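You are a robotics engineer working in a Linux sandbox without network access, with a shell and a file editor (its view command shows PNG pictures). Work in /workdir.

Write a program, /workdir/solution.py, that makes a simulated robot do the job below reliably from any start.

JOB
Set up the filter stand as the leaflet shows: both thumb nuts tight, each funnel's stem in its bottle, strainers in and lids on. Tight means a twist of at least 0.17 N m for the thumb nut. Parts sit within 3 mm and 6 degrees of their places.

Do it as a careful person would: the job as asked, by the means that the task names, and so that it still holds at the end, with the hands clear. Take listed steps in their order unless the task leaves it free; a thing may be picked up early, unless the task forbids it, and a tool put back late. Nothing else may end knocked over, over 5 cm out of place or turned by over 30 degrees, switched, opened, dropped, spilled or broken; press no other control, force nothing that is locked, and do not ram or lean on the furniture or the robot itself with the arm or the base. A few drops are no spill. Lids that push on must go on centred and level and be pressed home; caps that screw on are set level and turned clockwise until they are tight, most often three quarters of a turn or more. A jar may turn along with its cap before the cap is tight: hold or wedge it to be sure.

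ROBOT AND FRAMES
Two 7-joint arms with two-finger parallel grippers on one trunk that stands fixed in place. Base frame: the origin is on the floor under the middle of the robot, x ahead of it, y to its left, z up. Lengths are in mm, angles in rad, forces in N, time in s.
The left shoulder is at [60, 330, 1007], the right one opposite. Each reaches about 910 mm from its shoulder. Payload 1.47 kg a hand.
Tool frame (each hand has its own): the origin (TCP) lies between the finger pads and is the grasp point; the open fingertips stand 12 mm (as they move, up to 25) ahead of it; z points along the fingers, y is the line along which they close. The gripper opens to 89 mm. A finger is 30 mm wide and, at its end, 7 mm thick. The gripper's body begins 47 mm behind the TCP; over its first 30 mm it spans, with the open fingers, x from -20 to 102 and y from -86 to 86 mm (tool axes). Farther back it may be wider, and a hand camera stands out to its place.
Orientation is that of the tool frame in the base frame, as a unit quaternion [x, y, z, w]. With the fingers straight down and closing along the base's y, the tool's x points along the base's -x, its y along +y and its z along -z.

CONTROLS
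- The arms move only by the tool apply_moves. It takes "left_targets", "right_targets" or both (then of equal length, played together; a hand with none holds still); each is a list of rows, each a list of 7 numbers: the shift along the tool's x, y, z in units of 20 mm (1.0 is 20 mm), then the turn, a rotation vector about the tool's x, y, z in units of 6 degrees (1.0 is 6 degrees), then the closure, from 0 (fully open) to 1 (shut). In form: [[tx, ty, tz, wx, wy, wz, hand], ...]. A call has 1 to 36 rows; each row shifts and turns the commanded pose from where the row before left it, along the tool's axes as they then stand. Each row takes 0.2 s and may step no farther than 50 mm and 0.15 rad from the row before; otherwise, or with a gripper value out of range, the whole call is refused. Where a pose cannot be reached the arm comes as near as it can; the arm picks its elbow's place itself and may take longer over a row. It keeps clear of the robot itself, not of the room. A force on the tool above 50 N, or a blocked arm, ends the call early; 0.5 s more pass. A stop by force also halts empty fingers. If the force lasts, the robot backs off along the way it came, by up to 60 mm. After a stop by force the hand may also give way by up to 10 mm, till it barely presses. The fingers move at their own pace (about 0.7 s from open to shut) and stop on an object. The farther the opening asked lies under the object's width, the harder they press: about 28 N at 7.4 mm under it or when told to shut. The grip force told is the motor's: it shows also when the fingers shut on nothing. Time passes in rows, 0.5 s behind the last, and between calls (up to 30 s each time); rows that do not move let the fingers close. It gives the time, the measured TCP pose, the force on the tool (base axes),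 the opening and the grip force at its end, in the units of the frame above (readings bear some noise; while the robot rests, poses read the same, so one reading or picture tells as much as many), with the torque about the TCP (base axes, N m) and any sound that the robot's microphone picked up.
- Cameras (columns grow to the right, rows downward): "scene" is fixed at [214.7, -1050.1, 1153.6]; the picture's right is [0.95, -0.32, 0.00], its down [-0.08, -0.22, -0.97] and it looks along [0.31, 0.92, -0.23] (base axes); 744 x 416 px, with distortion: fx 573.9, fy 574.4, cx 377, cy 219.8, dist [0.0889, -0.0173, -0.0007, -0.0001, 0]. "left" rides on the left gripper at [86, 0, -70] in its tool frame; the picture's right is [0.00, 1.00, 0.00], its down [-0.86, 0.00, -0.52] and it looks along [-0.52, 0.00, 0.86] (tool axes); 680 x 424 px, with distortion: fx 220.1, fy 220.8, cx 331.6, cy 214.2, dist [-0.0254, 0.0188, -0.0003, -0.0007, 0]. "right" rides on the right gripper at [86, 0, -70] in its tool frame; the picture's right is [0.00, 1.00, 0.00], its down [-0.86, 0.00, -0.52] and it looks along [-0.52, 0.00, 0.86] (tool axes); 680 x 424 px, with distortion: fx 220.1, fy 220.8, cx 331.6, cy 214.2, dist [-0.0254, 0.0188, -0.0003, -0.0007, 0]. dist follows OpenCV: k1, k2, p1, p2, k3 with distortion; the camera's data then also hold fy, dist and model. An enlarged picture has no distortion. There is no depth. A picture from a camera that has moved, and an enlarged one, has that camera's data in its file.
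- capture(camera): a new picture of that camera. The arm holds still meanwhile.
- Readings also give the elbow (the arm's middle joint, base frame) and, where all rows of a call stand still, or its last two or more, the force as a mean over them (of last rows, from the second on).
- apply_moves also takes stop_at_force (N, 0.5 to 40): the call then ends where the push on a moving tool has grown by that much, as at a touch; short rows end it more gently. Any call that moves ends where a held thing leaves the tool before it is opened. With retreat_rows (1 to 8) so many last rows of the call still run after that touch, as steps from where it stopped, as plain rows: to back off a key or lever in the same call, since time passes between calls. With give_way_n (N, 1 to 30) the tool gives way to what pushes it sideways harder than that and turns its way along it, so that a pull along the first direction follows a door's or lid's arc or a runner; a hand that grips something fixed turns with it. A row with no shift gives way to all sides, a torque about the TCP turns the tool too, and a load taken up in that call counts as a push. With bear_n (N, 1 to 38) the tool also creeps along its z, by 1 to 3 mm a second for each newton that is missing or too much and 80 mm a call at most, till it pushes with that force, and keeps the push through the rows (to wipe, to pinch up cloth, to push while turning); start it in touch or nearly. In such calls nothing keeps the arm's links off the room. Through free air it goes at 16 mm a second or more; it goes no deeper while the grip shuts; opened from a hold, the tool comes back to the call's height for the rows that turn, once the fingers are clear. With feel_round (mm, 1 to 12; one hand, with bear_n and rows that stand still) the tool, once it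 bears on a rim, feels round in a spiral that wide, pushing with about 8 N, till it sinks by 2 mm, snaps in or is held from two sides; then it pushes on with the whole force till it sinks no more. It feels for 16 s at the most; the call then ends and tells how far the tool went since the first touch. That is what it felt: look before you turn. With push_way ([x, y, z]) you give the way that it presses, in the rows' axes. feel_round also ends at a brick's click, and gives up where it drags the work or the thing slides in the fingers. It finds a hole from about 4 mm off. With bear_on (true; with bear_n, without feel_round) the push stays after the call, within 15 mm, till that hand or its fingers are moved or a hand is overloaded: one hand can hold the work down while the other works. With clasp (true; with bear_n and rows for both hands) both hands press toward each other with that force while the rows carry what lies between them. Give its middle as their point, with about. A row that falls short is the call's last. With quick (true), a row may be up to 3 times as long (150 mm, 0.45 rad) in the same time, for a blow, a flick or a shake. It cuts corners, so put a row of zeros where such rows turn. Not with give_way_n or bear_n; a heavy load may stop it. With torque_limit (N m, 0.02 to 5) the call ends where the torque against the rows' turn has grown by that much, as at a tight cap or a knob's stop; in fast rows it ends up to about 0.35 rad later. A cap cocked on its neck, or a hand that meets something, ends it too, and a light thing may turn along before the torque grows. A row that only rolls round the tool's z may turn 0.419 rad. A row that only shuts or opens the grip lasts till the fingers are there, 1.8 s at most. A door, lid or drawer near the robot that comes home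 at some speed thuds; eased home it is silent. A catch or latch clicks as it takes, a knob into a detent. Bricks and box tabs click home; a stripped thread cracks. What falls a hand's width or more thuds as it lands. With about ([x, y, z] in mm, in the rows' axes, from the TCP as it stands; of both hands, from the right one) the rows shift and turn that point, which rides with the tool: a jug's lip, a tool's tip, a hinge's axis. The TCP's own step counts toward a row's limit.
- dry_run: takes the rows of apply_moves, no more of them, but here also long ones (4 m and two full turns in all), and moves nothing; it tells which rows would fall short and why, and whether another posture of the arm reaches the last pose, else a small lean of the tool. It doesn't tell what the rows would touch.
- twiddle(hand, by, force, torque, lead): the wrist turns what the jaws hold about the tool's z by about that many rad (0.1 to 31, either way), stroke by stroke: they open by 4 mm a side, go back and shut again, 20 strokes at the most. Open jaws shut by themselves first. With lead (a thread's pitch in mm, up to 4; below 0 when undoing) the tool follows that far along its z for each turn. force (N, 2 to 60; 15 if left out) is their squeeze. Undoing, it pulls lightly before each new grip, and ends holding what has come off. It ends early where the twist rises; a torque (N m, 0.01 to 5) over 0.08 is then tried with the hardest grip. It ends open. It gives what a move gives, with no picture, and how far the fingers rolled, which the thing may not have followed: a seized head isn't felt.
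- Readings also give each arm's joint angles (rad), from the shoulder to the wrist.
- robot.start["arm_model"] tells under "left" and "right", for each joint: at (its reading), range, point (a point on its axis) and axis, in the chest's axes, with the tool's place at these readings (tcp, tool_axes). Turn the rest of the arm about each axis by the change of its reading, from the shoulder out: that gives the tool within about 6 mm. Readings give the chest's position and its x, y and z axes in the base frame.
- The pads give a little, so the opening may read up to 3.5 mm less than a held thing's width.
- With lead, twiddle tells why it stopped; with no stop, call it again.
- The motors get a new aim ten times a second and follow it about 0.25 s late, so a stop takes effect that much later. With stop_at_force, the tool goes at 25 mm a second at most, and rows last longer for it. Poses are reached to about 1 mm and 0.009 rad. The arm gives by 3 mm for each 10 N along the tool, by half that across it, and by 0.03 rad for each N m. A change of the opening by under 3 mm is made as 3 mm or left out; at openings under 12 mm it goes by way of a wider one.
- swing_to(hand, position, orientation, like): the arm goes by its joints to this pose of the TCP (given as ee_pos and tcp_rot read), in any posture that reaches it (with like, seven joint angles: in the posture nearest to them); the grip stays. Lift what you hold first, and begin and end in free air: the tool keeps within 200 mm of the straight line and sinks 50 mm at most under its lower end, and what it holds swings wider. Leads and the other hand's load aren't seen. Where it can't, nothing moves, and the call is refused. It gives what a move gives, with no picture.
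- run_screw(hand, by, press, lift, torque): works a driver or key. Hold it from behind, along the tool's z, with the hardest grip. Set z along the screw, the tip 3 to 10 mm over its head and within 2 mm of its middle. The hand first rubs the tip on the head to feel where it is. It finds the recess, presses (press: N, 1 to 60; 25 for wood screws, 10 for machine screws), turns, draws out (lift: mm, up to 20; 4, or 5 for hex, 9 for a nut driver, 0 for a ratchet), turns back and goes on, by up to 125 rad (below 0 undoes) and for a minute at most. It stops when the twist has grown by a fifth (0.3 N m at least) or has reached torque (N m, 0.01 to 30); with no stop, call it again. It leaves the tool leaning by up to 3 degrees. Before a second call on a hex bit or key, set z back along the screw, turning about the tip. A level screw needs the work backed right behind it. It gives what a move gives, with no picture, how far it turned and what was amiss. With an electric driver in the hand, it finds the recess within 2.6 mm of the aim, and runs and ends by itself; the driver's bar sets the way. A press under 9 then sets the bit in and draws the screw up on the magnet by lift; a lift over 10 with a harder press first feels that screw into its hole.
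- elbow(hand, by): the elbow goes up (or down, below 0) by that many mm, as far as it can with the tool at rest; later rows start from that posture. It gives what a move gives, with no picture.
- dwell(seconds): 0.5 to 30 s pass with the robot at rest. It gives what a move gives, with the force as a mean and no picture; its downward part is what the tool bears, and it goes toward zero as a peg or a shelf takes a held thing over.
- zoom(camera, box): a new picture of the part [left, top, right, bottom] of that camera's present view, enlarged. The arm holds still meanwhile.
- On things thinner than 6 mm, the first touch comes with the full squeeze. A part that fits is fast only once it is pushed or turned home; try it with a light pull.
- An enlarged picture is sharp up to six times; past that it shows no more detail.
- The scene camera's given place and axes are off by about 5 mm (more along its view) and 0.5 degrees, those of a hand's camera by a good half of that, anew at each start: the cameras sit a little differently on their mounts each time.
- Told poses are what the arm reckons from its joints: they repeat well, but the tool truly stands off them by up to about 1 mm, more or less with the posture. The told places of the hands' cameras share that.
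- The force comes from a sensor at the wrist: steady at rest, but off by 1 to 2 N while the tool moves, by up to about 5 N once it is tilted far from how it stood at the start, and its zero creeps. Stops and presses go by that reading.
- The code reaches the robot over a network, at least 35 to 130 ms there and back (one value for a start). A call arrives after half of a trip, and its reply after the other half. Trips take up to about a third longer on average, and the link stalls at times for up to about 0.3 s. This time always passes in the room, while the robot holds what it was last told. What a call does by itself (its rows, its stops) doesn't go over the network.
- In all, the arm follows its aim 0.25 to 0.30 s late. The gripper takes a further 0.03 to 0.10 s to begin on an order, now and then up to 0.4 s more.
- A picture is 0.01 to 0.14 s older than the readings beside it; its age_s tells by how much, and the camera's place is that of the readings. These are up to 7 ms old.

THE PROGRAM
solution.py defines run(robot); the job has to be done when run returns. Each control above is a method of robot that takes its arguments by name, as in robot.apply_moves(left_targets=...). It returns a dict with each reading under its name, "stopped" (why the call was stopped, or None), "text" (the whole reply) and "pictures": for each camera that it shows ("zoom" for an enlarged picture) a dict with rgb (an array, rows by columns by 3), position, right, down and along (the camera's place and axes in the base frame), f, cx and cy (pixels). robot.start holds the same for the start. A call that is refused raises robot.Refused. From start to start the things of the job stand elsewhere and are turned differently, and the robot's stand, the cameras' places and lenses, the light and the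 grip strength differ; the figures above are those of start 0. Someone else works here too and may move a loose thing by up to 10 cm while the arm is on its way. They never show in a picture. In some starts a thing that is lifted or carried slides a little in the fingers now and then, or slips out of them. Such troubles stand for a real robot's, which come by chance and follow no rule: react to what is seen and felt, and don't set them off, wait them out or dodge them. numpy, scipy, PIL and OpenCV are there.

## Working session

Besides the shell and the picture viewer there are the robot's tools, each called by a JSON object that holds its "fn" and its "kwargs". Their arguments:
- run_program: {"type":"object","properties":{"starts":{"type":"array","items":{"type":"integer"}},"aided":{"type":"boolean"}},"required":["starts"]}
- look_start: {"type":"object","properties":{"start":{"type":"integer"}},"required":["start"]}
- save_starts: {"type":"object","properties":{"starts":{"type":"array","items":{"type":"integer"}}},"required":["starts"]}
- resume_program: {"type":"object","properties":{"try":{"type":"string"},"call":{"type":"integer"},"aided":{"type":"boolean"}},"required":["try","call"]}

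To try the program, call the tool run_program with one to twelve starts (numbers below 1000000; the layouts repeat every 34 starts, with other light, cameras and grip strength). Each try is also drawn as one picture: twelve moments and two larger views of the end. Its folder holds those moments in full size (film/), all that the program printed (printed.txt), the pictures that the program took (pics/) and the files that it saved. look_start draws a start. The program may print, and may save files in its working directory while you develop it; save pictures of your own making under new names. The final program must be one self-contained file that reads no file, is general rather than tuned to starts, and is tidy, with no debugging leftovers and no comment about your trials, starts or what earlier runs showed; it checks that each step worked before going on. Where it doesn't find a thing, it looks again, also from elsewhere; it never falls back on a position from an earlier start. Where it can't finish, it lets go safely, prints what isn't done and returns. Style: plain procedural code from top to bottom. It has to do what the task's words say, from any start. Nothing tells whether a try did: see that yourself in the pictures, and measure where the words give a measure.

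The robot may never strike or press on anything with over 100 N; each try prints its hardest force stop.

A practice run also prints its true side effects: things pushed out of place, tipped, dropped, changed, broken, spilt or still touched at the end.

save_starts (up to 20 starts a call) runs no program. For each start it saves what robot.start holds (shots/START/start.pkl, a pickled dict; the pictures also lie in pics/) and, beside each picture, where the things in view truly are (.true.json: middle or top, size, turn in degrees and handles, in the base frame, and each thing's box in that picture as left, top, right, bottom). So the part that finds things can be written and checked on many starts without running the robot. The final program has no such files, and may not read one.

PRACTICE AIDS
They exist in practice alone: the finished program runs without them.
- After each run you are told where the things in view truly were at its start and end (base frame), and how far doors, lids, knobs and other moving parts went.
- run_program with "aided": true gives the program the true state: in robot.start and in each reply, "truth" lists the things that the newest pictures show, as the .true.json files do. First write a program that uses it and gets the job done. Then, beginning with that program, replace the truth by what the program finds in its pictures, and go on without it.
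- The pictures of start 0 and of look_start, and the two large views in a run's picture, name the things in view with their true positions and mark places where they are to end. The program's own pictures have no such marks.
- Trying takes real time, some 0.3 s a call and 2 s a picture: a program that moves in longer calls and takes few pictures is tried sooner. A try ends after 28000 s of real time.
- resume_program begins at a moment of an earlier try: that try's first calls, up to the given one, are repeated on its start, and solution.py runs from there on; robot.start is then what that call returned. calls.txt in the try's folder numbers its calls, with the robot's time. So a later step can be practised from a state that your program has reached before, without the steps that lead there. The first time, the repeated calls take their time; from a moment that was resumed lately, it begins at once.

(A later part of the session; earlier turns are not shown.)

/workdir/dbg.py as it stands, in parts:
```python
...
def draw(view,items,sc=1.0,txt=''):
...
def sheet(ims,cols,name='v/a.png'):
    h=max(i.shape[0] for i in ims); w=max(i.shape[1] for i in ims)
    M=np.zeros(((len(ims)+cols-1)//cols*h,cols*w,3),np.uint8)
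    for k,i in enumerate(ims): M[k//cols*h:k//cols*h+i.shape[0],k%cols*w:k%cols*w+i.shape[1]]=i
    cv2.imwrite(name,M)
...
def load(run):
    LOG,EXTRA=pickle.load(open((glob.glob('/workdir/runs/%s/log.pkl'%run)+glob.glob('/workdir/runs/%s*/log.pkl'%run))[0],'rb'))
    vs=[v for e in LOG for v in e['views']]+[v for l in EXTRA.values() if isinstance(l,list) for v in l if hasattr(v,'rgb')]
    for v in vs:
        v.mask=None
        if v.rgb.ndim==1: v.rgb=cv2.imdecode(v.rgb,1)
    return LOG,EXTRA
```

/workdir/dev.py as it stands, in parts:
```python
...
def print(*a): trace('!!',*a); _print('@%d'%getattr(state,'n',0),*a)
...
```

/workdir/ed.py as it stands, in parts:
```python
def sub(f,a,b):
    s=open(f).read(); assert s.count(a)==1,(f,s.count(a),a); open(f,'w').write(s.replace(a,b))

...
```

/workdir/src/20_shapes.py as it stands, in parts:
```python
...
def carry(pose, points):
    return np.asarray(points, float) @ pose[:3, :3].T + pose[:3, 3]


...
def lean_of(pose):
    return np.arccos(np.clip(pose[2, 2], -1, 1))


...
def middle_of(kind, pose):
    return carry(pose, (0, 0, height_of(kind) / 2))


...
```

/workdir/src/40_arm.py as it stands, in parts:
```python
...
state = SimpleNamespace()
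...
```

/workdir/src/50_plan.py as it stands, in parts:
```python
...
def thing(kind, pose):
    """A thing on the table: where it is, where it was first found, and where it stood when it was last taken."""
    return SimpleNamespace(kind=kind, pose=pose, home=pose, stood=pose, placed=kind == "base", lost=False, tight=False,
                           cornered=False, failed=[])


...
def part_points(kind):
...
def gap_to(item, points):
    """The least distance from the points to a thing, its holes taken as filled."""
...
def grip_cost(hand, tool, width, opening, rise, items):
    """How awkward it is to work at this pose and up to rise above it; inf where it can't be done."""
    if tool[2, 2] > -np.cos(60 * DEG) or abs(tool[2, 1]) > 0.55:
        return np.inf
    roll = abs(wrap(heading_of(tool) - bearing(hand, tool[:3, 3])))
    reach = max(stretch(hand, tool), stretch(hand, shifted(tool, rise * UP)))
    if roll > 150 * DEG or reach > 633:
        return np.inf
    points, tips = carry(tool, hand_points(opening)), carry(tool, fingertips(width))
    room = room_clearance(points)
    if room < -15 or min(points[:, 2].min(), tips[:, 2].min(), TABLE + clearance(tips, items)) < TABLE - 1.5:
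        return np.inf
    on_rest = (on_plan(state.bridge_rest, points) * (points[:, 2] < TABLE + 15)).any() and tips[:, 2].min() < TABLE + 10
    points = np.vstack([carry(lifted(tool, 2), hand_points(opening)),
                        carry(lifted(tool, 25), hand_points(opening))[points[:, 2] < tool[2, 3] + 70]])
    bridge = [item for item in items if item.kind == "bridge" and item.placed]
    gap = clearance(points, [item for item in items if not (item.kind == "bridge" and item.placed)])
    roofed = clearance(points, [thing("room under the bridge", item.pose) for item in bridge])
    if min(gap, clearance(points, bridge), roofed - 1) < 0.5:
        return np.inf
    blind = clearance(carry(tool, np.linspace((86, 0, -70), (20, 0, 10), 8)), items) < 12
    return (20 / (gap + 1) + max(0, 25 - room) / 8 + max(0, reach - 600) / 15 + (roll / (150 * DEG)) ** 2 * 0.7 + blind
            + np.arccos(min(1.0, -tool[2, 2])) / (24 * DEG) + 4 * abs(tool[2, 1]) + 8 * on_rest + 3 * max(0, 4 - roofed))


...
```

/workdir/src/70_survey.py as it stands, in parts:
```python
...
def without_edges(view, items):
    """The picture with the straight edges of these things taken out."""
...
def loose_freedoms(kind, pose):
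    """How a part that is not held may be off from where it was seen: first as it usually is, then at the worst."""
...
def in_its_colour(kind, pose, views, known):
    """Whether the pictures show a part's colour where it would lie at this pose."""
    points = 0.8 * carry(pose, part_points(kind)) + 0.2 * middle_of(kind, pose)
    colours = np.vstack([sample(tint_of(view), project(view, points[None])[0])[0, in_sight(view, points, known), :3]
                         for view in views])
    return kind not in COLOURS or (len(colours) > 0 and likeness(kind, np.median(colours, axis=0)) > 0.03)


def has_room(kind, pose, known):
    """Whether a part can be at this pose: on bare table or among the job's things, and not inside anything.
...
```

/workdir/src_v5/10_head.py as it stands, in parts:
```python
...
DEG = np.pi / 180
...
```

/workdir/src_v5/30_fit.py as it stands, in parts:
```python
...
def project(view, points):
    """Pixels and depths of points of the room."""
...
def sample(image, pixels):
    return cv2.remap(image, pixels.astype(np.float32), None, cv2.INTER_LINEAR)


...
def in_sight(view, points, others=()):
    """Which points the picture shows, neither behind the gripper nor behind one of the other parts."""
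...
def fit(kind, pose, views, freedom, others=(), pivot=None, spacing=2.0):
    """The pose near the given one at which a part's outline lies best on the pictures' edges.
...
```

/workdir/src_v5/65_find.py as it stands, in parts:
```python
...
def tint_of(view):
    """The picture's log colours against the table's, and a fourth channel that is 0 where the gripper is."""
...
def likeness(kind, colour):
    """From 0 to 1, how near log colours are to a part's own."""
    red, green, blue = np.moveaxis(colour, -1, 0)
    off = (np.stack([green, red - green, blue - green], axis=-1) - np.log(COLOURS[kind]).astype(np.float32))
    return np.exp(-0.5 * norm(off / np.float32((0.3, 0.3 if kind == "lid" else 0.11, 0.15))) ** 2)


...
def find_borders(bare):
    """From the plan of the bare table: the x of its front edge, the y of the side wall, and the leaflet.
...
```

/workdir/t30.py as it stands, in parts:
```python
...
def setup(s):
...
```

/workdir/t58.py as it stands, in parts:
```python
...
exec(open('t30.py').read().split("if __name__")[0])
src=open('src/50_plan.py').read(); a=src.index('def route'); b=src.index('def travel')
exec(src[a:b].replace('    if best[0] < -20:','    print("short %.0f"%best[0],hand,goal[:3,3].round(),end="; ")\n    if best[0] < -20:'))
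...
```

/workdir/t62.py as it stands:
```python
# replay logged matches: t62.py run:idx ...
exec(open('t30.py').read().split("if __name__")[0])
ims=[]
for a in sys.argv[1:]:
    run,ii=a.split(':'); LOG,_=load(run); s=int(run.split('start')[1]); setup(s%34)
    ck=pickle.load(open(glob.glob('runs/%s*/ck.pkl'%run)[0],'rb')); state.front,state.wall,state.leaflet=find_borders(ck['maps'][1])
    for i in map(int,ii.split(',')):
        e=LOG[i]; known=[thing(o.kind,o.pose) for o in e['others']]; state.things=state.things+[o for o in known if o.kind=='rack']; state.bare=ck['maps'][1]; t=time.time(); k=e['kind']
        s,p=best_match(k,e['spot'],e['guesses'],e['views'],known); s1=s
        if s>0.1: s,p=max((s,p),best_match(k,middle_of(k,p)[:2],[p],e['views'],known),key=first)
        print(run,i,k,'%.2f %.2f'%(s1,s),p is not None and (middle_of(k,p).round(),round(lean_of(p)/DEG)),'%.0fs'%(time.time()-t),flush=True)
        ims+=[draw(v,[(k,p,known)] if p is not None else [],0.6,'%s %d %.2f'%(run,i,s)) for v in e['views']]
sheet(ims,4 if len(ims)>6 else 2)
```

```bash
cd /workdir; cat src/10_head.py src/20_shapes.py src/30_fit.py src/60_look.py
```

```text
"""Sets up the filter stand in the leaflet's order: bottles, posts, bridge, nuts, funnels, strainers, lids.

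Lengths are in mm, angles in rad. A pose is a 4 x 4 matrix; a part's own frame has its origin
under the middle of its foot and z up.
"""
import collections
import functools
import itertools
import operator
from types import SimpleNamespace

import cv2
import numpy as np
from scipy import ndimage
from scipy.spatial import distance
from scipy.spatial.transform import Rotation

DEG = np.pi / 180
UP = np.array([0.0, 0.0, 1.0])
HANDS = ("left", "right")
TABLE = 740.0
first = operator.itemgetter(0)


# ---------------------------------------------------------------- poses

def frame(position=(0, 0, 0), turn=(0, 0, 0)):
    pose = np.eye(4)
    pose[:3, :3] = Rotation.from_rotvec(np.array(turn, float)).as_matrix()
    pose[:3, 3] = position
    return pose


def upright(x, y, z, yaw=0.0):
    return frame((x, y, z), (0, 0, yaw))


def inverse(pose):
    return np.linalg.inv(pose)


def carry(pose, points):
    return np.asarray(points, float) @ pose[:3, :3].T + pose[:3, 3]


def shifted(pose, shift):
    return frame(shift) @ pose


def turned(pose, turn, point):
    return frame(point, turn) @ frame(-np.asarray(point, float)) @ pose


def turn_of(pose):
    return Rotation.from_matrix(pose[:3, :3]).as_rotvec()


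def yaw_of(pose):
    return np.arctan2(pose[1, 0], pose[0, 0])


def lean_of(pose):
    return np.arccos(np.clip(pose[2, 2], -1, 1))


def wrap(angle, period=2 * np.pi):
    return (angle + period / 2) % period - period / 2


def norm(vectors):
    return np.linalg.norm(vectors, axis=-1)


# ---------------------------------------------------------------- shapes of the parts

def lathe(levels, x=0.0, y=0.0, solid=True):
    """A round body or hole; levels are (z, radius)."""
    z, radius = np.array(levels, float).T
    return SimpleNamespace(round=True, z=z, a=radius, b=radius, at=np.array([x, y, 0.0]), solid=solid)


def prism(levels, x=0.0, y=0.0, solid=True):
    """A four-sided body or hole; levels are (z, half length, half width)."""
    z, a, b = np.array(levels, float).T
    return SimpleNamespace(round=False, z=z, a=a, b=b, at=np.array([x, y, 0.0]), solid=solid)


POST_X, BOTTLE_X, BRIDGE_TOP = 88.0, 36.0, 164.5
SHAPES = {
    "base": [prism([(0, 108, 48), (24, 108, 48)])]
    + [lathe([(18, 24.6), (23, 24.6), (24, 25.6)], s * BOTTLE_X, solid=False) for s in (-1, 1)]
    + [prism([(6, 7.2, 7.2), (23, 7.2, 7.2), (24, 8.2, 8.2)], s * POST_X, solid=False) for s in (-1, 1)],
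    "bridge": [prism([(0, 106, 29), (12, 106, 29)])]
    + [lathe([(0, 23.2), (11, 23.2), (12, 24.2)], s * BOTTLE_X, solid=False) for s in (-1, 1)]
    + [lathe([(0, 4.7), (11, 4.7), (12, 5.7)], s * POST_X, solid=False) for s in (-1, 1)],
    "bottle": [lathe([(0, 24), (64, 24), (78, 11.3), (92, 11.3)]), lathe([(78, 9.3), (92, 9.3)], solid=False)],
    "post": [prism([(0, 6.95, 6.95), (146.5, 6.95, 6.95)]), lathe([(146.5, 3.85), (169, 3.85), (170, 2.9)])],
    "nut": [lathe([(0, 12.2), (13, 12.2)]), lathe([(0, 4.2), (13, 4.2)], solid=False)],
    "funnel": [lathe([(0, 3.5), (34, 3.7), (64, 22.7), (68.3, 22.7)]), lathe([(68.3, 27), (82, 27)]),
               lathe([(34, 2.6), (69.5, 21.3), (69.6, 24.4), (81, 24.4), (82, 25.3)], solid=False)],
    "strainer": [lathe([(0, 2), (32, 20.5)]), lathe([(32, 24), (40.3, 24)]), lathe([(40.3, 27), (51, 27)]),
                 lathe([(1, 1.6), (33.2, 19.4), (33.4, 22), (51, 23.3)], solid=False)],
    "lid": [lathe([(0, 22), (6, 22)]), lathe([(6, 27), (9.5, 27), (12, 7), (26.6, 7)])],
    "room under the bridge": [prism([(-152, 106, 29), (0, 106, 29)])],
    "room for the stand": [prism([(0, 112, 35), (180, 112, 35)]), prism([(0, 69, 35), (210, 69, 35)])],
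    "leaflet": [prism([(-30, 140, 215), (0, 140, 215), (270, 0, 215)])],
    "block": [prism([(0, 55, 45), (26, 55, 45)])],
    "rack": [prism([(0, 78, 78), (78, 78, 78)])]
    + [lathe([(72, 23.5), (78, 23.5)], 40 * s, 40 * t, solid=False) for s in (-1, 1) for t in (-1, 1)],
}

# The edges of one fully open finger that stand out against the table, in the tool frame.
FINGER_EDGES = np.array([[(-10, 44.4, 10.15), (10, 44.4, 10.15)], [(-14.5, 44.4, -8), (-14.5, 44.4, 7)],
                         [(14.1, 47.4, 11.13), (14.1, 50.4, 11.13)], [(16, 51.3, 0), (16, 51.3, 9)]])


def height_of(kind):
    return max(body.z[-1] for body in SHAPES[kind])


def middle_of(kind, pose):
    return carry(pose, (0, 0, height_of(kind) / 2))


def depth_in(body, points):
    """About how deep the points lie in a body; below zero outside of it."""
    x, y, z = np.moveaxis(points - body.at, -1, 0)
    a, b = np.interp(z, body.z, body.a), np.interp(z, body.z, body.b)
    side = a - np.hypot(x, y) if body.round else np.minimum(a - abs(x), b - abs(y))
    beyond = 0 if body.solid else 1.0
    return np.minimum(side, np.minimum(z - body.z[0], body.z[-1] - z) + beyond)


def hidden(kind, points, eye):
    """Which points (in a part's frame) that part hides from the eye."""
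    way = eye - points
    way /= norm(way)[:, None]
    samples = points[:, None] + way[:, None] * (0.6 * 1.13 ** np.arange(48))[:, None]
    inside = np.zeros(samples.shape[:2], bool)
    for body in SHAPES[kind]:
        if body.solid:
            inside |= depth_in(body, samples) > 0.12
        else:
            inside &= depth_in(body, samples) < -0.12
    return inside.any(axis=1)


def outline(kind, eye, spacing):
    """Points and directions of the edges that a part shows to an eye given in its frame."""
    points, ways = [], []

    def line(p, q):
        count = max(1, int(norm(q - p) / spacing))
        if norm(q - p) > 2:
            points.append(p + np.outer((np.arange(count) + 0.5) / count, q - p))
            ways.append(np.tile((q - p) / norm(q - p), (count, 1)))

    if kind == "fingers":
        for ends in np.vstack([FINGER_EDGES, FINGER_EDGES * (1, -1, 1)]):
            line(*ends)
        return np.vstack(points), np.vstack(ways)
    for body in SHAPES[kind]:
        if body.round:
            offset = eye - body.at
            for z, radius in zip(body.z, body.a):
                angle = np.linspace(0, 2 * np.pi, max(10, int(2 * np.pi * radius / spacing)), endpoint=False)
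                points.append(body.at + np.c_[radius * np.cos(angle), radius * np.sin(angle), z + 0 * angle])
                ways.append(np.c_[-np.sin(angle), np.cos(angle), 0 * angle])
            for i in range(len(body.z) - 1 if body.solid else 0):
                slope = (body.a[i + 1] - body.a[i]) / (body.z[i + 1] - body.z[i])
                cosine = (body.a[i] + slope * (offset[2] - body.z[i])) / (norm(offset[:2]) + 1e-6)
                for sign in (-1, 1) if abs(cosine) < 1 else ():
                    angle = np.arctan2(offset[1], offset[0]) + sign * np.arccos(cosine)
                    line(*[body.at + (body.a[j] * np.cos(angle), body.a[j] * np.sin(angle), body.z[j])
                           for j in (i, i + 1)])
        else:
            corners = [[body.at + (s * a, t * b, z) for s, t in ((1, 1), (-1, 1), (-1, -1), (1, -1))]
                       for z, a, b in zip(body.z, body.a, body.b)]
            for i, k in itertools.product(range(len(corners)), range(4)):
                line(corners[i][k - 1], corners[i][k])
                if i:
                    line(corners[i - 1][k], corners[i][k])
    points, ways = np.vstack(points), np.vstack(ways)
    seen = ~hidden(kind, points, eye)
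    return points[seen], ways[seen]


def tip_reach(width):
    """How far the fingertips stand ahead of the TCP at this opening."""
    return np.sqrt(55.0 ** 2 - (width / 2 - 9.0) ** 2) - 30.0


def hand_boxes(width):
    """The camera and the gripper as boxes (low corner, high corner) in the tool frame."""
    tip, half = tip_reach(width), width / 2
    boxes = [((60, -24, -105), (104, 24, -55)), ((-38, -62, -200), (38, 62, -62)), ((-20, -45, -62), (20, 45, -47)),
             ((-56, -22, -132), (-38, 22, -77))]
    for sign in (-1, 1):
        for x, inner, outer, back, front in ((15, 0, 8, 22, 0), (15, 0, 13, 42, 22), (14, 2, 28, 62, 40),
                                             (16, -half + 10, 40, 95, 58)):
            y = sorted((sign * (half + inner), sign * (half + outer)))
            boxes.append(((-x, y[0], tip - back), (x, y[1], tip - front)))
    return np.array(boxes, float)


def behind_boxes(boxes, points, eye):
    way = (points - eye)[:, None]
    way = np.where(abs(way) < 1e-9, 1e-9, way)
    low, high = (boxes[:, 0] - eye) / way, (boxes[:, 1] - eye) / way
    enter, leave = np.minimum(low, high).max(axis=2), np.maximum(low, high).min(axis=2)
    return ((enter < leave) & (enter < 1) & (leave > 0)).any(axis=1)


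# ---------------------------------------------------------------- fitting shapes to pictures

def project(view, points):
    """Pixels and depths of points of the room."""
    local = carry(inverse(view.pose), points)
    depth = local[..., 2]
    x, y = np.moveaxis(local[..., :2] / np.maximum(depth, 1.0)[..., None], -1, 0)
    k1, k2, p1, p2, k3 = view.dist
    r2 = np.minimum(x * x + y * y, 4.0)
    gain = 1 + r2 * (k1 + r2 * (k2 + r2 * k3))
    u = x * gain + 2 * p1 * x * y + p2 * (r2 + 2 * x * x)
    v = y * gain + p1 * (r2 + 2 * y * y) + 2 * p2 * x * y
    pixels = np.stack([view.fx * u + view.cx, view.fy * v + view.cy], axis=-1)
    return np.where(depth[..., None] > 10, pixels, -1e4), depth


def pinhole(view):
    """The matrix that takes points of the room to an enlarged picture's pixels, times their depths."""
    return np.array([[view.fx, 0, view.cx], [0, view.fy, view.cy], [0, 0, 1]]) @ inverse(view.pose)[:3]


def sample(image, pixels):
    return cv2.remap(image, pixels.astype(np.float32), None, cv2.INTER_LINEAR)


def make_view(picture, correction, tool=None, width=0.0):
    told = np.eye(4)
    told[:3] = np.c_[picture["right"], picture["down"], picture["along"], picture["position"]]
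    told[:3, :3] = Rotation.from_matrix(told[:3, :3]).as_matrix()
    return SimpleNamespace(told=told, pose=told @ correction, tool=tool, width=width, rgb=picture["rgb"],
                           fx=picture["f"], fy=picture.get("fy", picture["f"]), cx=picture["cx"], cy=picture["cy"],
                           dist=picture.get("dist", (0, 0, 0, 0, 0)), tint=None, mask=None)


def slopes_of(view):
    """The picture's colour slopes along its columns and rows, and the slope that mere grain gives."""
    smooth = cv2.GaussianBlur(view.rgb.astype(np.float32), (0, 0), 1.0)
    light = cv2.blur(smooth.mean(axis=2), (31, 31))[..., None] + 40
    du, dv = (cv2.Scharr(smooth, cv2.CV_32F, i, 1 - i) / (32 * light) for i in (1, 0))
    return du, dv, max(0.004, 3 * np.percentile(norm(du[::3, ::3]), 40))


def in_sight(view, points, others=()):
    """Which points the picture shows, neither behind the gripper nor behind one of the other parts."""
    pixels, _ = project(view, points)
    size = np.array(view.rgb.shape[1::-1])
    seen = ((pixels > 3) & (pixels < size - 4)).all(axis=1)
    eye = view.pose[:3, 3]
    if view.tool is not None:
        local = inverse(view.tool)
        seen &= ~behind_boxes(hand_boxes(view.width)[1:], carry(local, points), carry(local, eye))
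    for other in others:
        local = inverse(other.pose)
        if seen.any():
            seen[seen] = ~hidden(other.kind, carry(local, points[seen]), carry(local, eye))
    return seen


def find_edges(view, slopes, kind, pose, reach, others, spacing):
    """For each visible point of a part's outline: the picture's edges within reach across it.

    Gives the points, the direction in the room in which each is measured, the edges' offsets (mm), their weights,
    the size of a pixel there and how many points crowd there; None if the part is out of sight.
    """
    points, ways = outline(kind, carry(inverse(pose), view.pose[:3, 3]), spacing)
    points, ways = carry(pose, points), ways @ pose[:3, :3].T
    across = np.cross(ways, points - view.pose[:3, 3])
    seen = in_sight(view, points, others) & (norm(across) > 0.15 * norm(points - view.pose[:3, 3]))
    if seen.sum() < 8:
        return None
    points, ways, across = points[seen], ways[seen], across[seen] / norm(across[seen])[:, None]
    pixels, _ = project(view, points)
    along = project(view, points + 0.1 * ways)[0] - pixels
    along /= norm(along)[:, None]
    normal = along[:, ::-1] * (1, -1)
    scale = ((project(view, points + 0.1 * across)[0] - pixels) * normal).sum(axis=1) * 10
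    normal, scale = normal * np.sign(scale)[:, None], abs(scale)
    count = int(min(120, reach * np.median(scale))) + 4
    steps = np.arange(-count, count + 1)
    du, dv, grain = slopes
    line = pixels[:, None] + steps[:, None] * normal[:, None]
    gu, gv = [sum(sample(d, line + t * along[:, None]) for t in (-1.5, 0, 1.5)) / 3 for d in (du, dv)]
    strength = norm(gu * normal[:, None, :1] + gv * normal[:, None, 1:])
    askew = norm(gu * along[:, None, :1] + gv * along[:, None, 1:])
    before, here, after = strength[:, :-2], strength[:, 1:-1], strength[:, 2:]
    weight = here ** 2 / (here ** 2 + grain ** 2 + 6 * askew[:, 1:-1] ** 2) * (0.6 + 0.4 * here / (here + 6 * grain))
    weight *= (here > before) & (here >= after)
    weight *= 1 if view.mask is None else sample(view.mask, line[:, 1:-1])
    offset = steps[1:-1] + 0.5 * (before - after) / np.minimum(before - 2 * here + after, -1e-9)
    best = np.argsort(-weight, axis=1)[:, :int(5 + reach)]
    weight, offset = np.take_along_axis(weight, best, 1), np.take_along_axis(offset, best, 1)
    crowd = np.exp(-0.5 * (distance.cdist(pixels, pixels) / (2.5 * scale)) ** 2).sum(axis=0)
    return points, across, np.where(weight > 0, offset, 0) / scale[:, None], weight, 1 / scale, crowd


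def agreement(moves, offset, weight, width):
    """How well each outline point, moved across by so much, lies on an edge of the picture."""
    return weight * np.exp(-0.5 * ((offset - moves[..., None]) / width[:, None]) ** 2)


def fit(kind, pose, views, freedom, others=(), pivot=None, spacing=2.0):
    """The pose near the given one at which a part's outline lies best on the pictures' edges.

    freedom has a row (shift, turn) for each way in which the part may be off, as long as it may be off.
    Gives the pose, the share of the visible outline that lies on edges, and a warier share,
    in which lines that crowd count once and a short outline counts for little.
    """
    freedom = np.array(freedom, float)
    pivot = carry(pose, (0, 0, height_of(kind))) if pivot is None else pivot
    random, pictures = np.random.default_rng(0), [(view, slopes_of(view)) for view in views]
    start, total, score, wary = pose, np.zeros(len(freedom)), 0.0, 0.0
    size = np.mean(norm(carry(pose, outline(kind, np.array([90.0, 0, 400]), 6)[0]) - pivot))
    reach = (norm(freedom[:, :3]) + 1.3 * size * norm(freedom[:, 3:])).max() * 1.3
    for stage, widths in enumerate(((1.0, 0.7), (0.6, 0.4), (0.3, 0.25, 0.2))):
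        found = [find_edges(*picture, kind, pose, (reach, 3.0, 1.5)[stage], others, spacing * (1.5, 1, 1)[stage])
                 for picture in pictures]
        found = [edges for edges in found if edges is not None]
        if not found:
            return start, 0.0, 0.0
        columns = min(edges[2].shape[1] for edges in found)
        points, across, pixel, crowd = (np.concatenate([edges[i] for edges in found]) for i in (0, 1, 4, 5))
        offset, weight = (np.vstack([edges[i][:, :columns] for edges in found]) for i in (2, 3))
        centre = pivot + total @ freedom[:, :3]
        effect = np.c_[across, np.cross(points - centre, across)] @ freedom.T
        trials = np.zeros((1, len(freedom)))
        if stage == 0:
            trials = np.vstack([trials, random.uniform(-1, 1, (400 * len(freedom), len(freedom)))])
            trials[1::2] *= 0.5
            blur = np.hypot(max(0.8, reach / 10), 0.6 * pixel)
            grid = np.linspace(-reach * 1.5, reach * 1.5, 121)
            table = agreement(np.tile(grid[:, None], (1, len(points))), offset, weight, blur).max(axis=2)
            index = np.clip(np.rint((trials @ effect.T - grid[0]) / (grid[1] - grid[0])), 0, 120).astype(int)
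            trials = trials[np.argsort(-table[index, np.arange(len(points))].sum(axis=1))[:10]]
        elif stage == 1:
            nudge = 1.0 / np.maximum(abs(effect).mean(axis=0) * 1.5, 1.0)
            trials = np.vstack([trials, np.diag(nudge), -np.diag(nudge)])
        for width in np.repeat(widths, 3):
            blur = np.hypot(width, 0.5 * pixel)
            match = agreement(trials @ effect.T, offset, weight, blur)
            pull = match / (match.sum(axis=2, keepdims=True) + 0.1) * weight / blur[:, None] ** 2
            stiffness = np.einsum("ni,tn,nj->tij", effect, pull.sum(axis=2), effect, optimize=True)
            force = (pull * offset).sum(axis=2) @ effect - 4 * total
            trials = np.linalg.solve(stiffness + 4 * np.eye(len(freedom)), force[..., None])[..., 0]
        matches = agreement(trials @ effect.T, offset, weight, blur).max(axis=2)
        scores = matches.mean(axis=1)
        step = trials[scores.argmax()] @ freedom
        total = total + trials[scores.argmax()]
        pose = shifted(turned(pose, step[3:], centre), step[:3])
        score, wary = scores.max(), (matches[scores.argmax()] / crowd).sum() / ((1 / crowd).sum() + 12)
    return pose, score, wary


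def free(x=0.0, y=0.0, z=0.0, roll=0.0, pitch=0.0, yaw=0.0, axes=np.eye(4)):
    """Rows of freedom for fit: shifts (mm) along and turns (degrees) about the axes of a pose."""
    rows = np.diag([x, y, z, roll * DEG, pitch * DEG, yaw * DEG])
    rows = rows[rows.any(axis=1)]
    return np.c_[rows[:, :3] @ axes[:3, :3].T, rows[:, 3:] @ axes[:3, :3].T]


# ---------------------------------------------------------------- looking

# The share of its outline that has to lie on edges of an enlarged picture for a part to count as seen.
SEEN = 0.24


def hand_view(hand, picture):
    view = make_view(picture, state.correction[hand], width=width_of(hand))
    view.hand, view.tool = hand, view.told @ inverse(state.mount[hand])
    return view


def zoom(hand, box):
    return hand_view(hand, call("zoom", camera=hand, box=[int(value) for value in box])["pictures"]["zoom"])


def close_up(hand, points, margin=8.0):
    """An enlarged picture that takes in the points."""
    lens = state.lens[hand]
    lens.pose = tool_of(hand) @ state.mount[hand] @ state.correction[hand]
    pixels, depth = project(lens, points)
    size = np.array(lens.rgb.shape[1::-1], float)
    pixels = np.clip(pixels[depth > 10] if (depth > 10).any() else size[None] / 2, 0, size)
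    border = margin * lens.fx / max(depth.min(), 80)
    half = size * np.clip(((np.ptp(pixels, axis=0) / 2 + border) / size).max(), 1 / 11, 0.5)
    middle = np.clip((pixels.min(axis=0) + pixels.max(axis=0)) / 2, half, size - half)
    return zoom(hand, (*(middle - half), *(middle + half)))


def look_at(hand, kind, pose, margin=8.0):
    return close_up(hand, carry(pose, part_points(kind)), margin)


def calibrate(hand):
    """Finds how the hand's camera truly sits from its view of the open fingers; tells whether they showed well."""
    state.correction[hand] = np.eye(4)
    edges = FINGER_EDGES.reshape(-1, 3)
    views = [close_up(hand, carry(tool_of(hand), edges * (1, side, 1)), 6) for side in (-1, 1)]
    tool, camera = views[0].tool, views[0].told
    for view in views:
        view.tool = None
    seen, score, _ = fit("fingers", tool, views, free(4, 4, 9, 0, 0.5, 0.5, camera), pivot=carry(tool, (0, 0, 10)),
                         spacing=0.7)
    state.correction[hand] = inverse(camera) @ tool @ inverse(seen) @ camera
    return score > 0.6


def refit(item, view, freedoms, pivot=None, falls=()):
    """Brings a thing's pose up to date; tells whether it shows.

    More freedom, or a pose lower by one of the falls, is taken only where it fits clearly better.
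    """
    others = [other for other in state.things if other is not item and not other.lost]
    needed, best = SEEN, None
    for fall, freedom in [(0, freedom) for freedom in freedoms] + [(fall, freedoms[-1]) for fall in falls]:
        pose, score, wary = fit(item.kind, shifted(item.pose, -fall * UP), [view], freedom, others, pivot,
                                spacing=1.0 if item.kind in ("nut", "post") else 2.0)
        if not on_twin(item.kind, pose, others):
            best = pose if score > needed and (item.placed or wary > SEEN / 2) else best
            needed = max(needed, 1.15 * score, SEEN + 0.08)
    if best is not None:
        move_to(item, best)
    return best is not None
```

```bash
cd /workdir; cat src/40_arm.py; cat > t72.py <<'EOF'
exec(open('t30.py').read().split("if __name__")[0])
run='064_start212'
LOG,_=load(run); s=212; setup(s%34)
ck=pickle.load(open(glob.glob('runs/%s*/ck.pkl'%run)[0],'rb')); state.front,state.wall,state.leaflet=find_borders(ck['maps'][1])
for i in (32,33):
    e=LOG[i]; known=[thing(o.kind,o.pose) for o in e['others']]; state.things=state.things+[o for o in known if o.kind=='rack']; state.bare=ck['maps'][1]; k=e['kind']
    boxes=[o for o in known if o.kind in('base','rack','block')]
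    views=[without_edges(v,boxes) for v in e['views']]
    for g in e['guesses']:
        for ways in loose_freedoms(k,g):
            p,sc,w=fit(k,g,views,ways,known,middle_of(k,g))
            print(i,g[:3,3].round(1),round(lean_of(g)/DEG),'->',p[:3,3].round(1),round(lean_of(p)/DEG),'%.2f %.2f'%(sc,w),has_room(k,p,known),in_its_colour(k,p,views,known))
EOF
python3 t72.py
```

```text
# ---------------------------------------------------------------- the arms

class Trouble(Exception):
    """A step did not work."""


state = SimpleNamespace()


def call(control, **arguments):
    try:
        reply = getattr(state.robot, control)(**arguments)
    except state.robot.Refused as refusal:
        raise Trouble(f"{control} was refused ({refusal})") from refusal
    if "left_ee_pos" in reply:
        state.reading = reply
    return reply


def tool_of(hand):
    pose = frame(state.reading[hand + "_ee_pos"])
    pose[:3, :3] = Rotation.from_quat(state.reading[hand + "_tcp_rot"]).as_matrix()
    return pose


def width_of(hand):
    return state.reading[hand + "_gripper_width"]


def force_of(hand):
    return np.array(state.reading[hand + "_force"])


def load_on(hand):
    """The weight on the resting tool, as a mean over a second."""
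    call("dwell", seconds=1.0)
    return -force_of(hand)[2]


def twist_of(hand):
    return state.reading[hand + "_torque"][2]


def joints_of(hand):
    return np.array(state.reading[hand + "_joint angles"])


def tool_pose(position, heading, tilt=0.0):
    """Fingers down, the camera on the side of the heading, and the fingers leaning that way by tilt."""
    return frame(position, (0, 0, heading)) @ np.diag([1.0, -1.0, -1.0, 1.0]) @ frame(turn=(0, tilt, 0))


def heading_of(tool):
    return np.arctan2(tool[0, 1], -tool[1, 1])


def shoulder(hand):
    return state.chest + state.model[hand]["point"][0]


def bearing(hand, point):
    x, y, _ = point - shoulder(hand)
    return np.arctan2(y, x)


def forward(hand, joints):
    """The tool's pose, the joints' axes and a point on each."""
    model = state.model[hand]
    axes, points = np.array(model["axis"]), np.array(model["point"])
    turns = Rotation.from_rotvec(axes * (joints - model["at"])[:, None]).as_matrix()
    turn, shift = np.eye(3), state.chest
    for i in range(7):
        own_shift = points[i] - turns[i] @ points[i]
        axes[i], points[i] = turn @ axes[i], turn @ points[i] + shift
        turn, shift = turn @ turns[i], shift + turn @ own_shift
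    pose = np.eye(4)
    pose[:3, :3], pose[:3, 3] = turn @ np.array(model["tool_axes"]).T, turn @ model["tcp"] + shift
    return pose, axes, points


def follow(hand, joints, goal, rounds=2, twist=None):
    """Joint angles for a pose by least change, as the arm finds them, or with the upper arm rolled to twist."""
    for _ in range(rounds):
        pose, axes, points = forward(hand, joints)
        effect = np.vstack([np.cross(axes, pose[:3, 3] - points).T / 300, axes.T])
        error = np.r_[(goal[:3, 3] - pose[:3, 3]) / 300, turn_of(goal @ inverse(pose))]
        if twist is not None:
            effect, error = np.vstack([effect, np.eye(7)[2]]), np.r_[error, twist - joints[2]]
        step = effect.T @ np.linalg.solve(effect @ effect.T + 1e-4 * np.eye(len(error)), error)
        joints = joints + step / max(1.0, abs(step).max() / 0.4)
    return joints


def postures_along(hand, joints, poses):
    return list(itertools.accumulate(poses, functools.partial(follow, hand), initial=joints))


def posture(hand, goal):
    """The wanted joint angles at a pose: the elbow up, and the left one off the side wall."""
    mirror = -1 if hand == "left" else 1
    azimuth = bearing(hand, goal[:3, 3])
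    seed = np.array([mirror * azimuth, 0.4, 0, 1.5, 0, 1.0, -mirror * wrap(heading_of(goal) - azimuth)])
    level = follow(hand, seed, goal, 10, twist=0.0)
    return follow(hand, level, goal, 3, twist=-np.clip(level[1], -0.5, 0.5) if hand == "left" else 0.0)


def supple(hand, joints):
    """Whether the joints are inside their ranges and the wrist is away from its singular posture."""
    low, high = np.array(state.model[hand]["range"]).T
    return ((joints > low + 0.1) & (joints < high - 0.1)).all() and abs(joints[4]) < 1.7 and joints[5] > 0.17


def comfortable(hand, joints, goal):
    """Whether these joint angles reach the pose with room to move."""
    off = inverse(goal) @ forward(hand, joints)[0]
    return norm(off[:3, 3]) < 3 and norm(turn_of(off)) < 0.02 and 0.47 < joints[3] < 2.9 and supple(hand, joints)


def stretch(hand, tool):
    """How far the wrist is from the shoulder; the arm spans 635 at the most."""
    way = tool[:3, 3] - 247 * tool[:3, 2] - shoulder(hand)
    along = way @ tool[:3, 2]
    return np.hypot(along, norm(way - along * tool[:3, 2]) - 76)


def within_reach(hand, tool, limit=625.0):
    """The pose, drawn level toward the shoulder as far as the arm's length asks."""
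    for _ in range(4):
        azimuth = bearing(hand, tool[:3, 3])
        excess = max(0.0, stretch(hand, tool) - limit)
        tool = shifted(tool, -excess * np.array([np.cos(azimuth), np.sin(azimuth), 0]))
    return tool


def between(hand, start, goal, step=40.0, turn=0.14, wrist=None):
    """Poses from start to goal; from its last joint's angle on, the wrist rolls the way that its range allows."""
    azimuths = [bearing(hand, pose[:3, 3]) for pose in (start, goal)]
    rolls = [wrap(heading_of(pose) - azimuth) for pose, azimuth in zip((start, goal), azimuths)]
    if wrist is not None:
        wrist *= 1 if hand == "left" else -1
        rolls[0] = wrist + wrap(rolls[0] - wrist)
    headings = np.add(azimuths, rolls)
    if abs(wrap(headings[1] - headings[0])) < 0.2:
        headings[1] = headings[0] + wrap(headings[1] - headings[0])
    leans = [inverse(tool_pose(pose[:3, 3], heading)) @ pose for pose, heading in zip((start, goal), headings)]
    change, roll = turn_of(inverse(leans[0]) @ leans[1]), headings[1] - headings[0]
    shift = goal[:3, 3] - start[:3, 3]
    count = int(np.ceil(max(norm(shift) / step, np.hypot(roll, norm(change)) / turn, 1)))
    return [tool_pose(start[:3, 3] + t * shift, headings[0] + t * roll) @ leans[0] @ frame(turn=t * change)
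            for t in np.arange(1, count + 1) / count]


def rows_for(start, poses, closure):
    steps = [inverse(a) @ b for a, b in zip([start] + poses, poses)]
    return [[*map(float, step[:3, 3] / 20), *map(float, turn_of(step) / (6 * DEG)), closure] for step in steps]


def steps_to(start, goal, step):
    """Poses along the straight line from start to the position of goal."""
    shift = (goal - start)[:3, 3]
    count = int(np.ceil(norm(shift) / step - 0.01))
    return [shifted(start, shift * (i + 1) / count) for i in range(count)]


def check_hold(hand):
    part = state.held[hand]
    if part and width_of(hand) < part.grip.width - 5.5:
        part.pose, part.lost, state.held[hand] = tool_of(hand) @ part.in_hand, True, None
        raise Trouble(f"the {part.kind} is out of the fingers")


def drive(hand, poses, **options):
    """Moves through the poses; tells why the move was stopped, or None.

    Rows go on from the commanded pose, of which state.aim keeps track.
    """
    rows = rows_for(state.aim[hand], poses, state.closure[hand])
    size = int(np.ceil(len(rows) / np.ceil(len(rows) / 36)))
    for i in range(0, len(rows), size):
        stopped = call("apply_moves", **{hand + "_targets": rows[i:i + size]}, **options)["stopped"]
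        if stopped:
            break
    off = inverse(poses[-1]) @ tool_of(hand)
    share = 1.0 if stopped or norm(off[:3, 3]) > 7 else 0.0 if options else 0.4
    state.aim[hand] = poses[-1] @ frame(share * off[:3, 3], share * turn_of(off))
    check_hold(hand)
    return stopped


def glide(hand, poses, **options):
    """Moves through poses at which nothing should be met."""
    if drive(hand, poses + poses[-1:], **options) or norm(force_of(hand)) > 14:
        raise Trouble(f"the {hand} hand met something")
    if norm((tool_of(hand) - poses[-1])[:3, 3]) > 15:
        raise Trouble(f"the {hand} hand did not get there")


def slide(hand, goal, step=30.0, **options):
    """Moves straight to a pose near by."""
    glide(hand, between(hand, state.aim[hand], goal, step, 0.1), **options)


def settle(hand, goal, point=(0, 0, 15), tolerance=0.5):
    """Moves to a pose near by and corrects until a point that rides with the tool is right above its place."""
    for _ in range(3):
        slide(hand, goal)
        if norm((carry(goal, point) - carry(tool_of(hand), point))[:2]) < tolerance:
            break


def closure_for(width):
    return float(np.clip(1 - width / 88.8, 0, 1))


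def set_opening(hand, *widths):
    """Takes the fingers through these openings, a row for each."""
    state.closure[hand] = closure_for(widths[-1])
    call("apply_moves", **{hand + "_targets": [[0.0] * 6 + [closure_for(width)] for width in widths]})


def swing(hand, joints):
    """Takes the arm by its joints to these angles; where that is refused, by rows along the same way."""
    start = joints_of(hand)
    pieces = int((abs(joints - start) / np.r_[[0.9] * 6, 1.5]).max()) + 1
    for last, stop in itertools.pairwise(np.linspace(start, joints, pieces + 1)):
        pose = forward(hand, stop)[0]
        try:
            stopped = call("swing_to", hand=hand, position=pose[:3, 3].tolist(), like=stop.tolist(),
                           orientation=Rotation.from_matrix(pose[:3, :3]).as_quat().tolist())["stopped"]
        except Trouble:
            stopped = drive(hand, [forward(hand, angles)[0] for angles in np.linspace(last, stop, 36)])
        state.aim[hand] = tool_of(hand)
        check_hold(hand)
        if stopped:
            raise Trouble(f"the {hand} arm met something")
32 [612.9 151.4 778. ] 0 -> [613.7 151.3 778. ] 0 0.64 0.58 True False
32 [612.9 151.4 778. ] 0 -> [613.7 151.3 777.9] 0 0.64 0.58 True False
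32 [612.9 151.4 778. ] 0 -> [613.7 151.3 778. ] 0 0.64 0.58 True False
32 [612.9 151.4 778. ] 0 -> [613.7 151.3 777.9] 0 0.64 0.58 True False
33 [613.9 151.2 869. ] 180 -> [613.9 151.2 869. ] 180 0.37 0.31 True True
33 [613.9 151.2 869. ] 180 -> [615.1 152.1 870. ] 178 0.40 0.33 True True
```

```bash
cd /workdir; cat >> t72.py <<'EOF'
e=LOG[32]; known=[thing(o.kind,o.pose) for o in e['others']]
for pose in (e['guesses'][0], LOG[33]['guesses'][0]):
  points = 0.8 * carry(pose, part_points('strainer')) + 0.2 * middle_of('strainer', pose)
  for view in e['views']:
    c=sample(tint_of(view), project(view, points[None])[0])[0, in_sight(view, points, known), :3]
    m=np.median(c,axis=0); print(len(c), np.exp([m[1],m[0]-m[1],m[2]-m[1]]).round(2), likeness('strainer',m))
sheet([draw(v,[('strainer',e['guesses'][0],known)],1,'') for v in e['views']],2)
EOF
python3 t72.py | tail -4
```

```text
36 [0.71 0.99 1.01] 0.02881568
36 [0.96 0.98 1.05] 0.0012359886
96 [0.38 0.97 1.02] 0.8399237
96 [0.39 1.   1.02] 0.7437485
```

View /workdir/v/a.png

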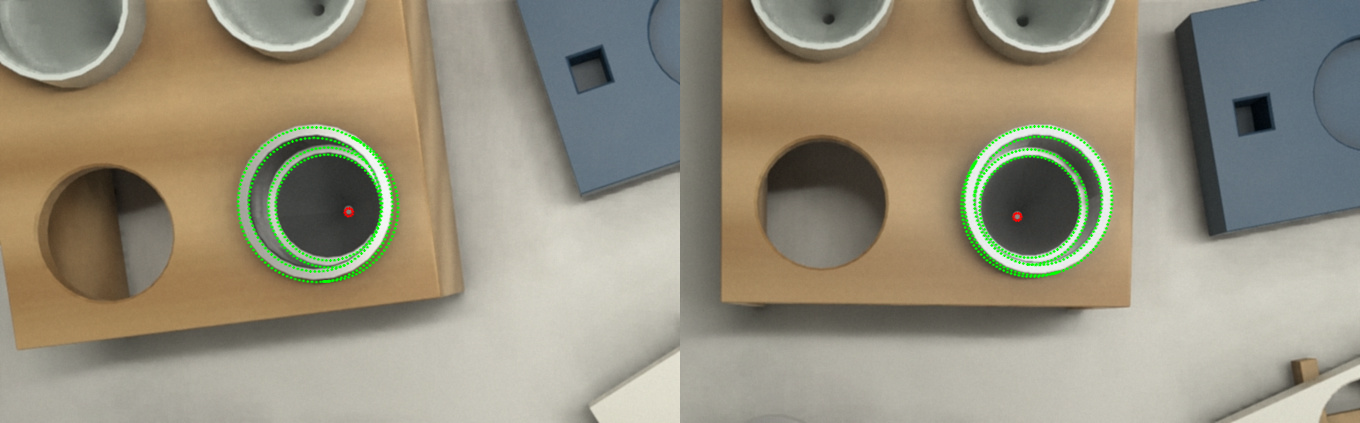

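```bash
cd /workdir; python3 - <<'EOF'
from ed import sub
sub('src/70_survey.py','''    points = 0.8 * carry(pose, part_points(kind)) + 0.2 * middle_of(kind, pose)
    colours = np.vstack([sample(tint_of(view), project(view, points[None])[0])[0, in_sight(view, points, known), :3]
''','''    middle = middle_of(kind, pose)
    points = 0.8 * carry(pose, part_points(kind)) + 0.2 * middle
    beside = [item for item in known if gap_to(item, middle[None]) > 0]
    colours = np.vstack([sample(tint_of(view), project(view, points[None])[0])[0, in_sight(view, points, beside), :3]
''')
sub('src/50_plan.py','''    return (20 / (gap + 1) + max(0, 25 - room) / 8 + max(0, reach - 600) / 15 + (roll / (150 * DEG)) ** 2 * 0.7 + blind
            + np.arccos(min(1.0, -tool[2, 2])) / (24 * DEG) + 4 * abs(tool[2, 1]) + 8 * on_rest + 3 * max(0, 4 - roofed))
''','''    tightness = 20 / (gap + 1) + max(0, 25 - room) / 8 + 8 * on_rest + 3 * max(0, 4 - roofed)
    lean = np.arccos(min(1.0, -tool[2, 2])) / (24 * DEG) + 4 * abs(tool[2, 1])
    return tightness + lean + max(0, reach - 600) / 15 + (roll / (150 * DEG)) ** 2 * 0.7 + blind
''')
EOF
./build.sh; python3 lint.py; ./build.sh dev xq.py; python3 t72.py | head -6; python3 t62.py 064_start212:32,148; cat xq.py; cat build.sh
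```

```text
1992 solution.py
2098 solution.py
32 [612.9 151.4 778. ] 0 -> [613.7 151.3 778. ] 0 0.64 0.58 True True
32 [612.9 151.4 778. ] 0 -> [613.7 151.3 777.9] 0 0.64 0.58 True True
32 [612.9 151.4 778. ] 0 -> [613.7 151.3 778. ] 0 0.64 0.58 True True
32 [612.9 151.4 778. ] 0 -> [613.7 151.3 777.9] 0 0.64 0.58 True True
33 [613.9 151.2 869. ] 180 -> [613.9 151.2 869. ] 180 0.37 0.31 True True
33 [613.9 151.2 869. ] 180 -> [615.1 152.1 870. ] 178 0.40 0.33 True True
064_start212 32 strainer 0.58 0.58 (array([614., 151., 803.]), 0) 1s
064_start212 148 strainer 0.61 0.61 (array([614., 151., 804.]), 0) 1s

# quick scan: no screwing
def screw_down(hand,nut): state.held[hand]=None; nut.tight=True
_sw=sits_well
def sits_well(part,*a): return part.tight or _sw(part,*a)
_lb=look_back
def look_back(hand,part,side):
    if part.kind=='nut': part.pose=shifted(seat_of('nut',side),8*UP)
    else: _lb(hand,part,side)
#!/bin/bash
# build.sh            -> final ; build.sh dev [extra.py] -> with dev wrapper
cd /workdir
if [ -z "$1" ]; then cat src/[1-9]*.py > solution.py; else cat src/[1-9]*.py dev.py $2 > solution.py; fi
python3 -m py_compile solution.py && wc -l solution.py
```

```bash
cd /workdir; ls runs | tail -8; ls runs/064_start214*; cat chk.py; cat st.sh
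```

```text
063_start211
063_start212
064_start212
064_start213
064_start214
064_start215
064_start216
064_start229
calls.txt
ck.pkl
film
film.png
log.pkl
pics
printed.txt
solution.py
trace.txt
# chk.py <run prefix>: printed lines and nut peaks of a batch
import glob,sys,re
for d in sorted(glob.glob('/workdir/runs/%s*'%sys.argv[1])):
    t=open(d+'/trace.txt').read()
    print(d.split('/')[-1],'offc',re.findall(r'offcentre (\w)\w+ \[.*\] ([\d.]+)',t).__repr__().replace("'","").replace(', ',' '),'peaks',[re.findall(r', ([\d.-]+)\)',l) for l in t.split('\n') if l.startswith(' screwed')].__repr__().replace("'",""))
#!/bin/bash
# st.sh run [from-regex] [to-regex] : compact trace
f=$(ls -d /workdir/runs/$1* | head -1)/trace.txt
sed -n "/${2:-.}/,/${3:-ZZZZ}/p" $f | sed 's/ T \[[^]]*\]//; s/; the commanded pose.*//; s/  */ /g' | cut -c1-${W:-200} | head -${N:-45}
```

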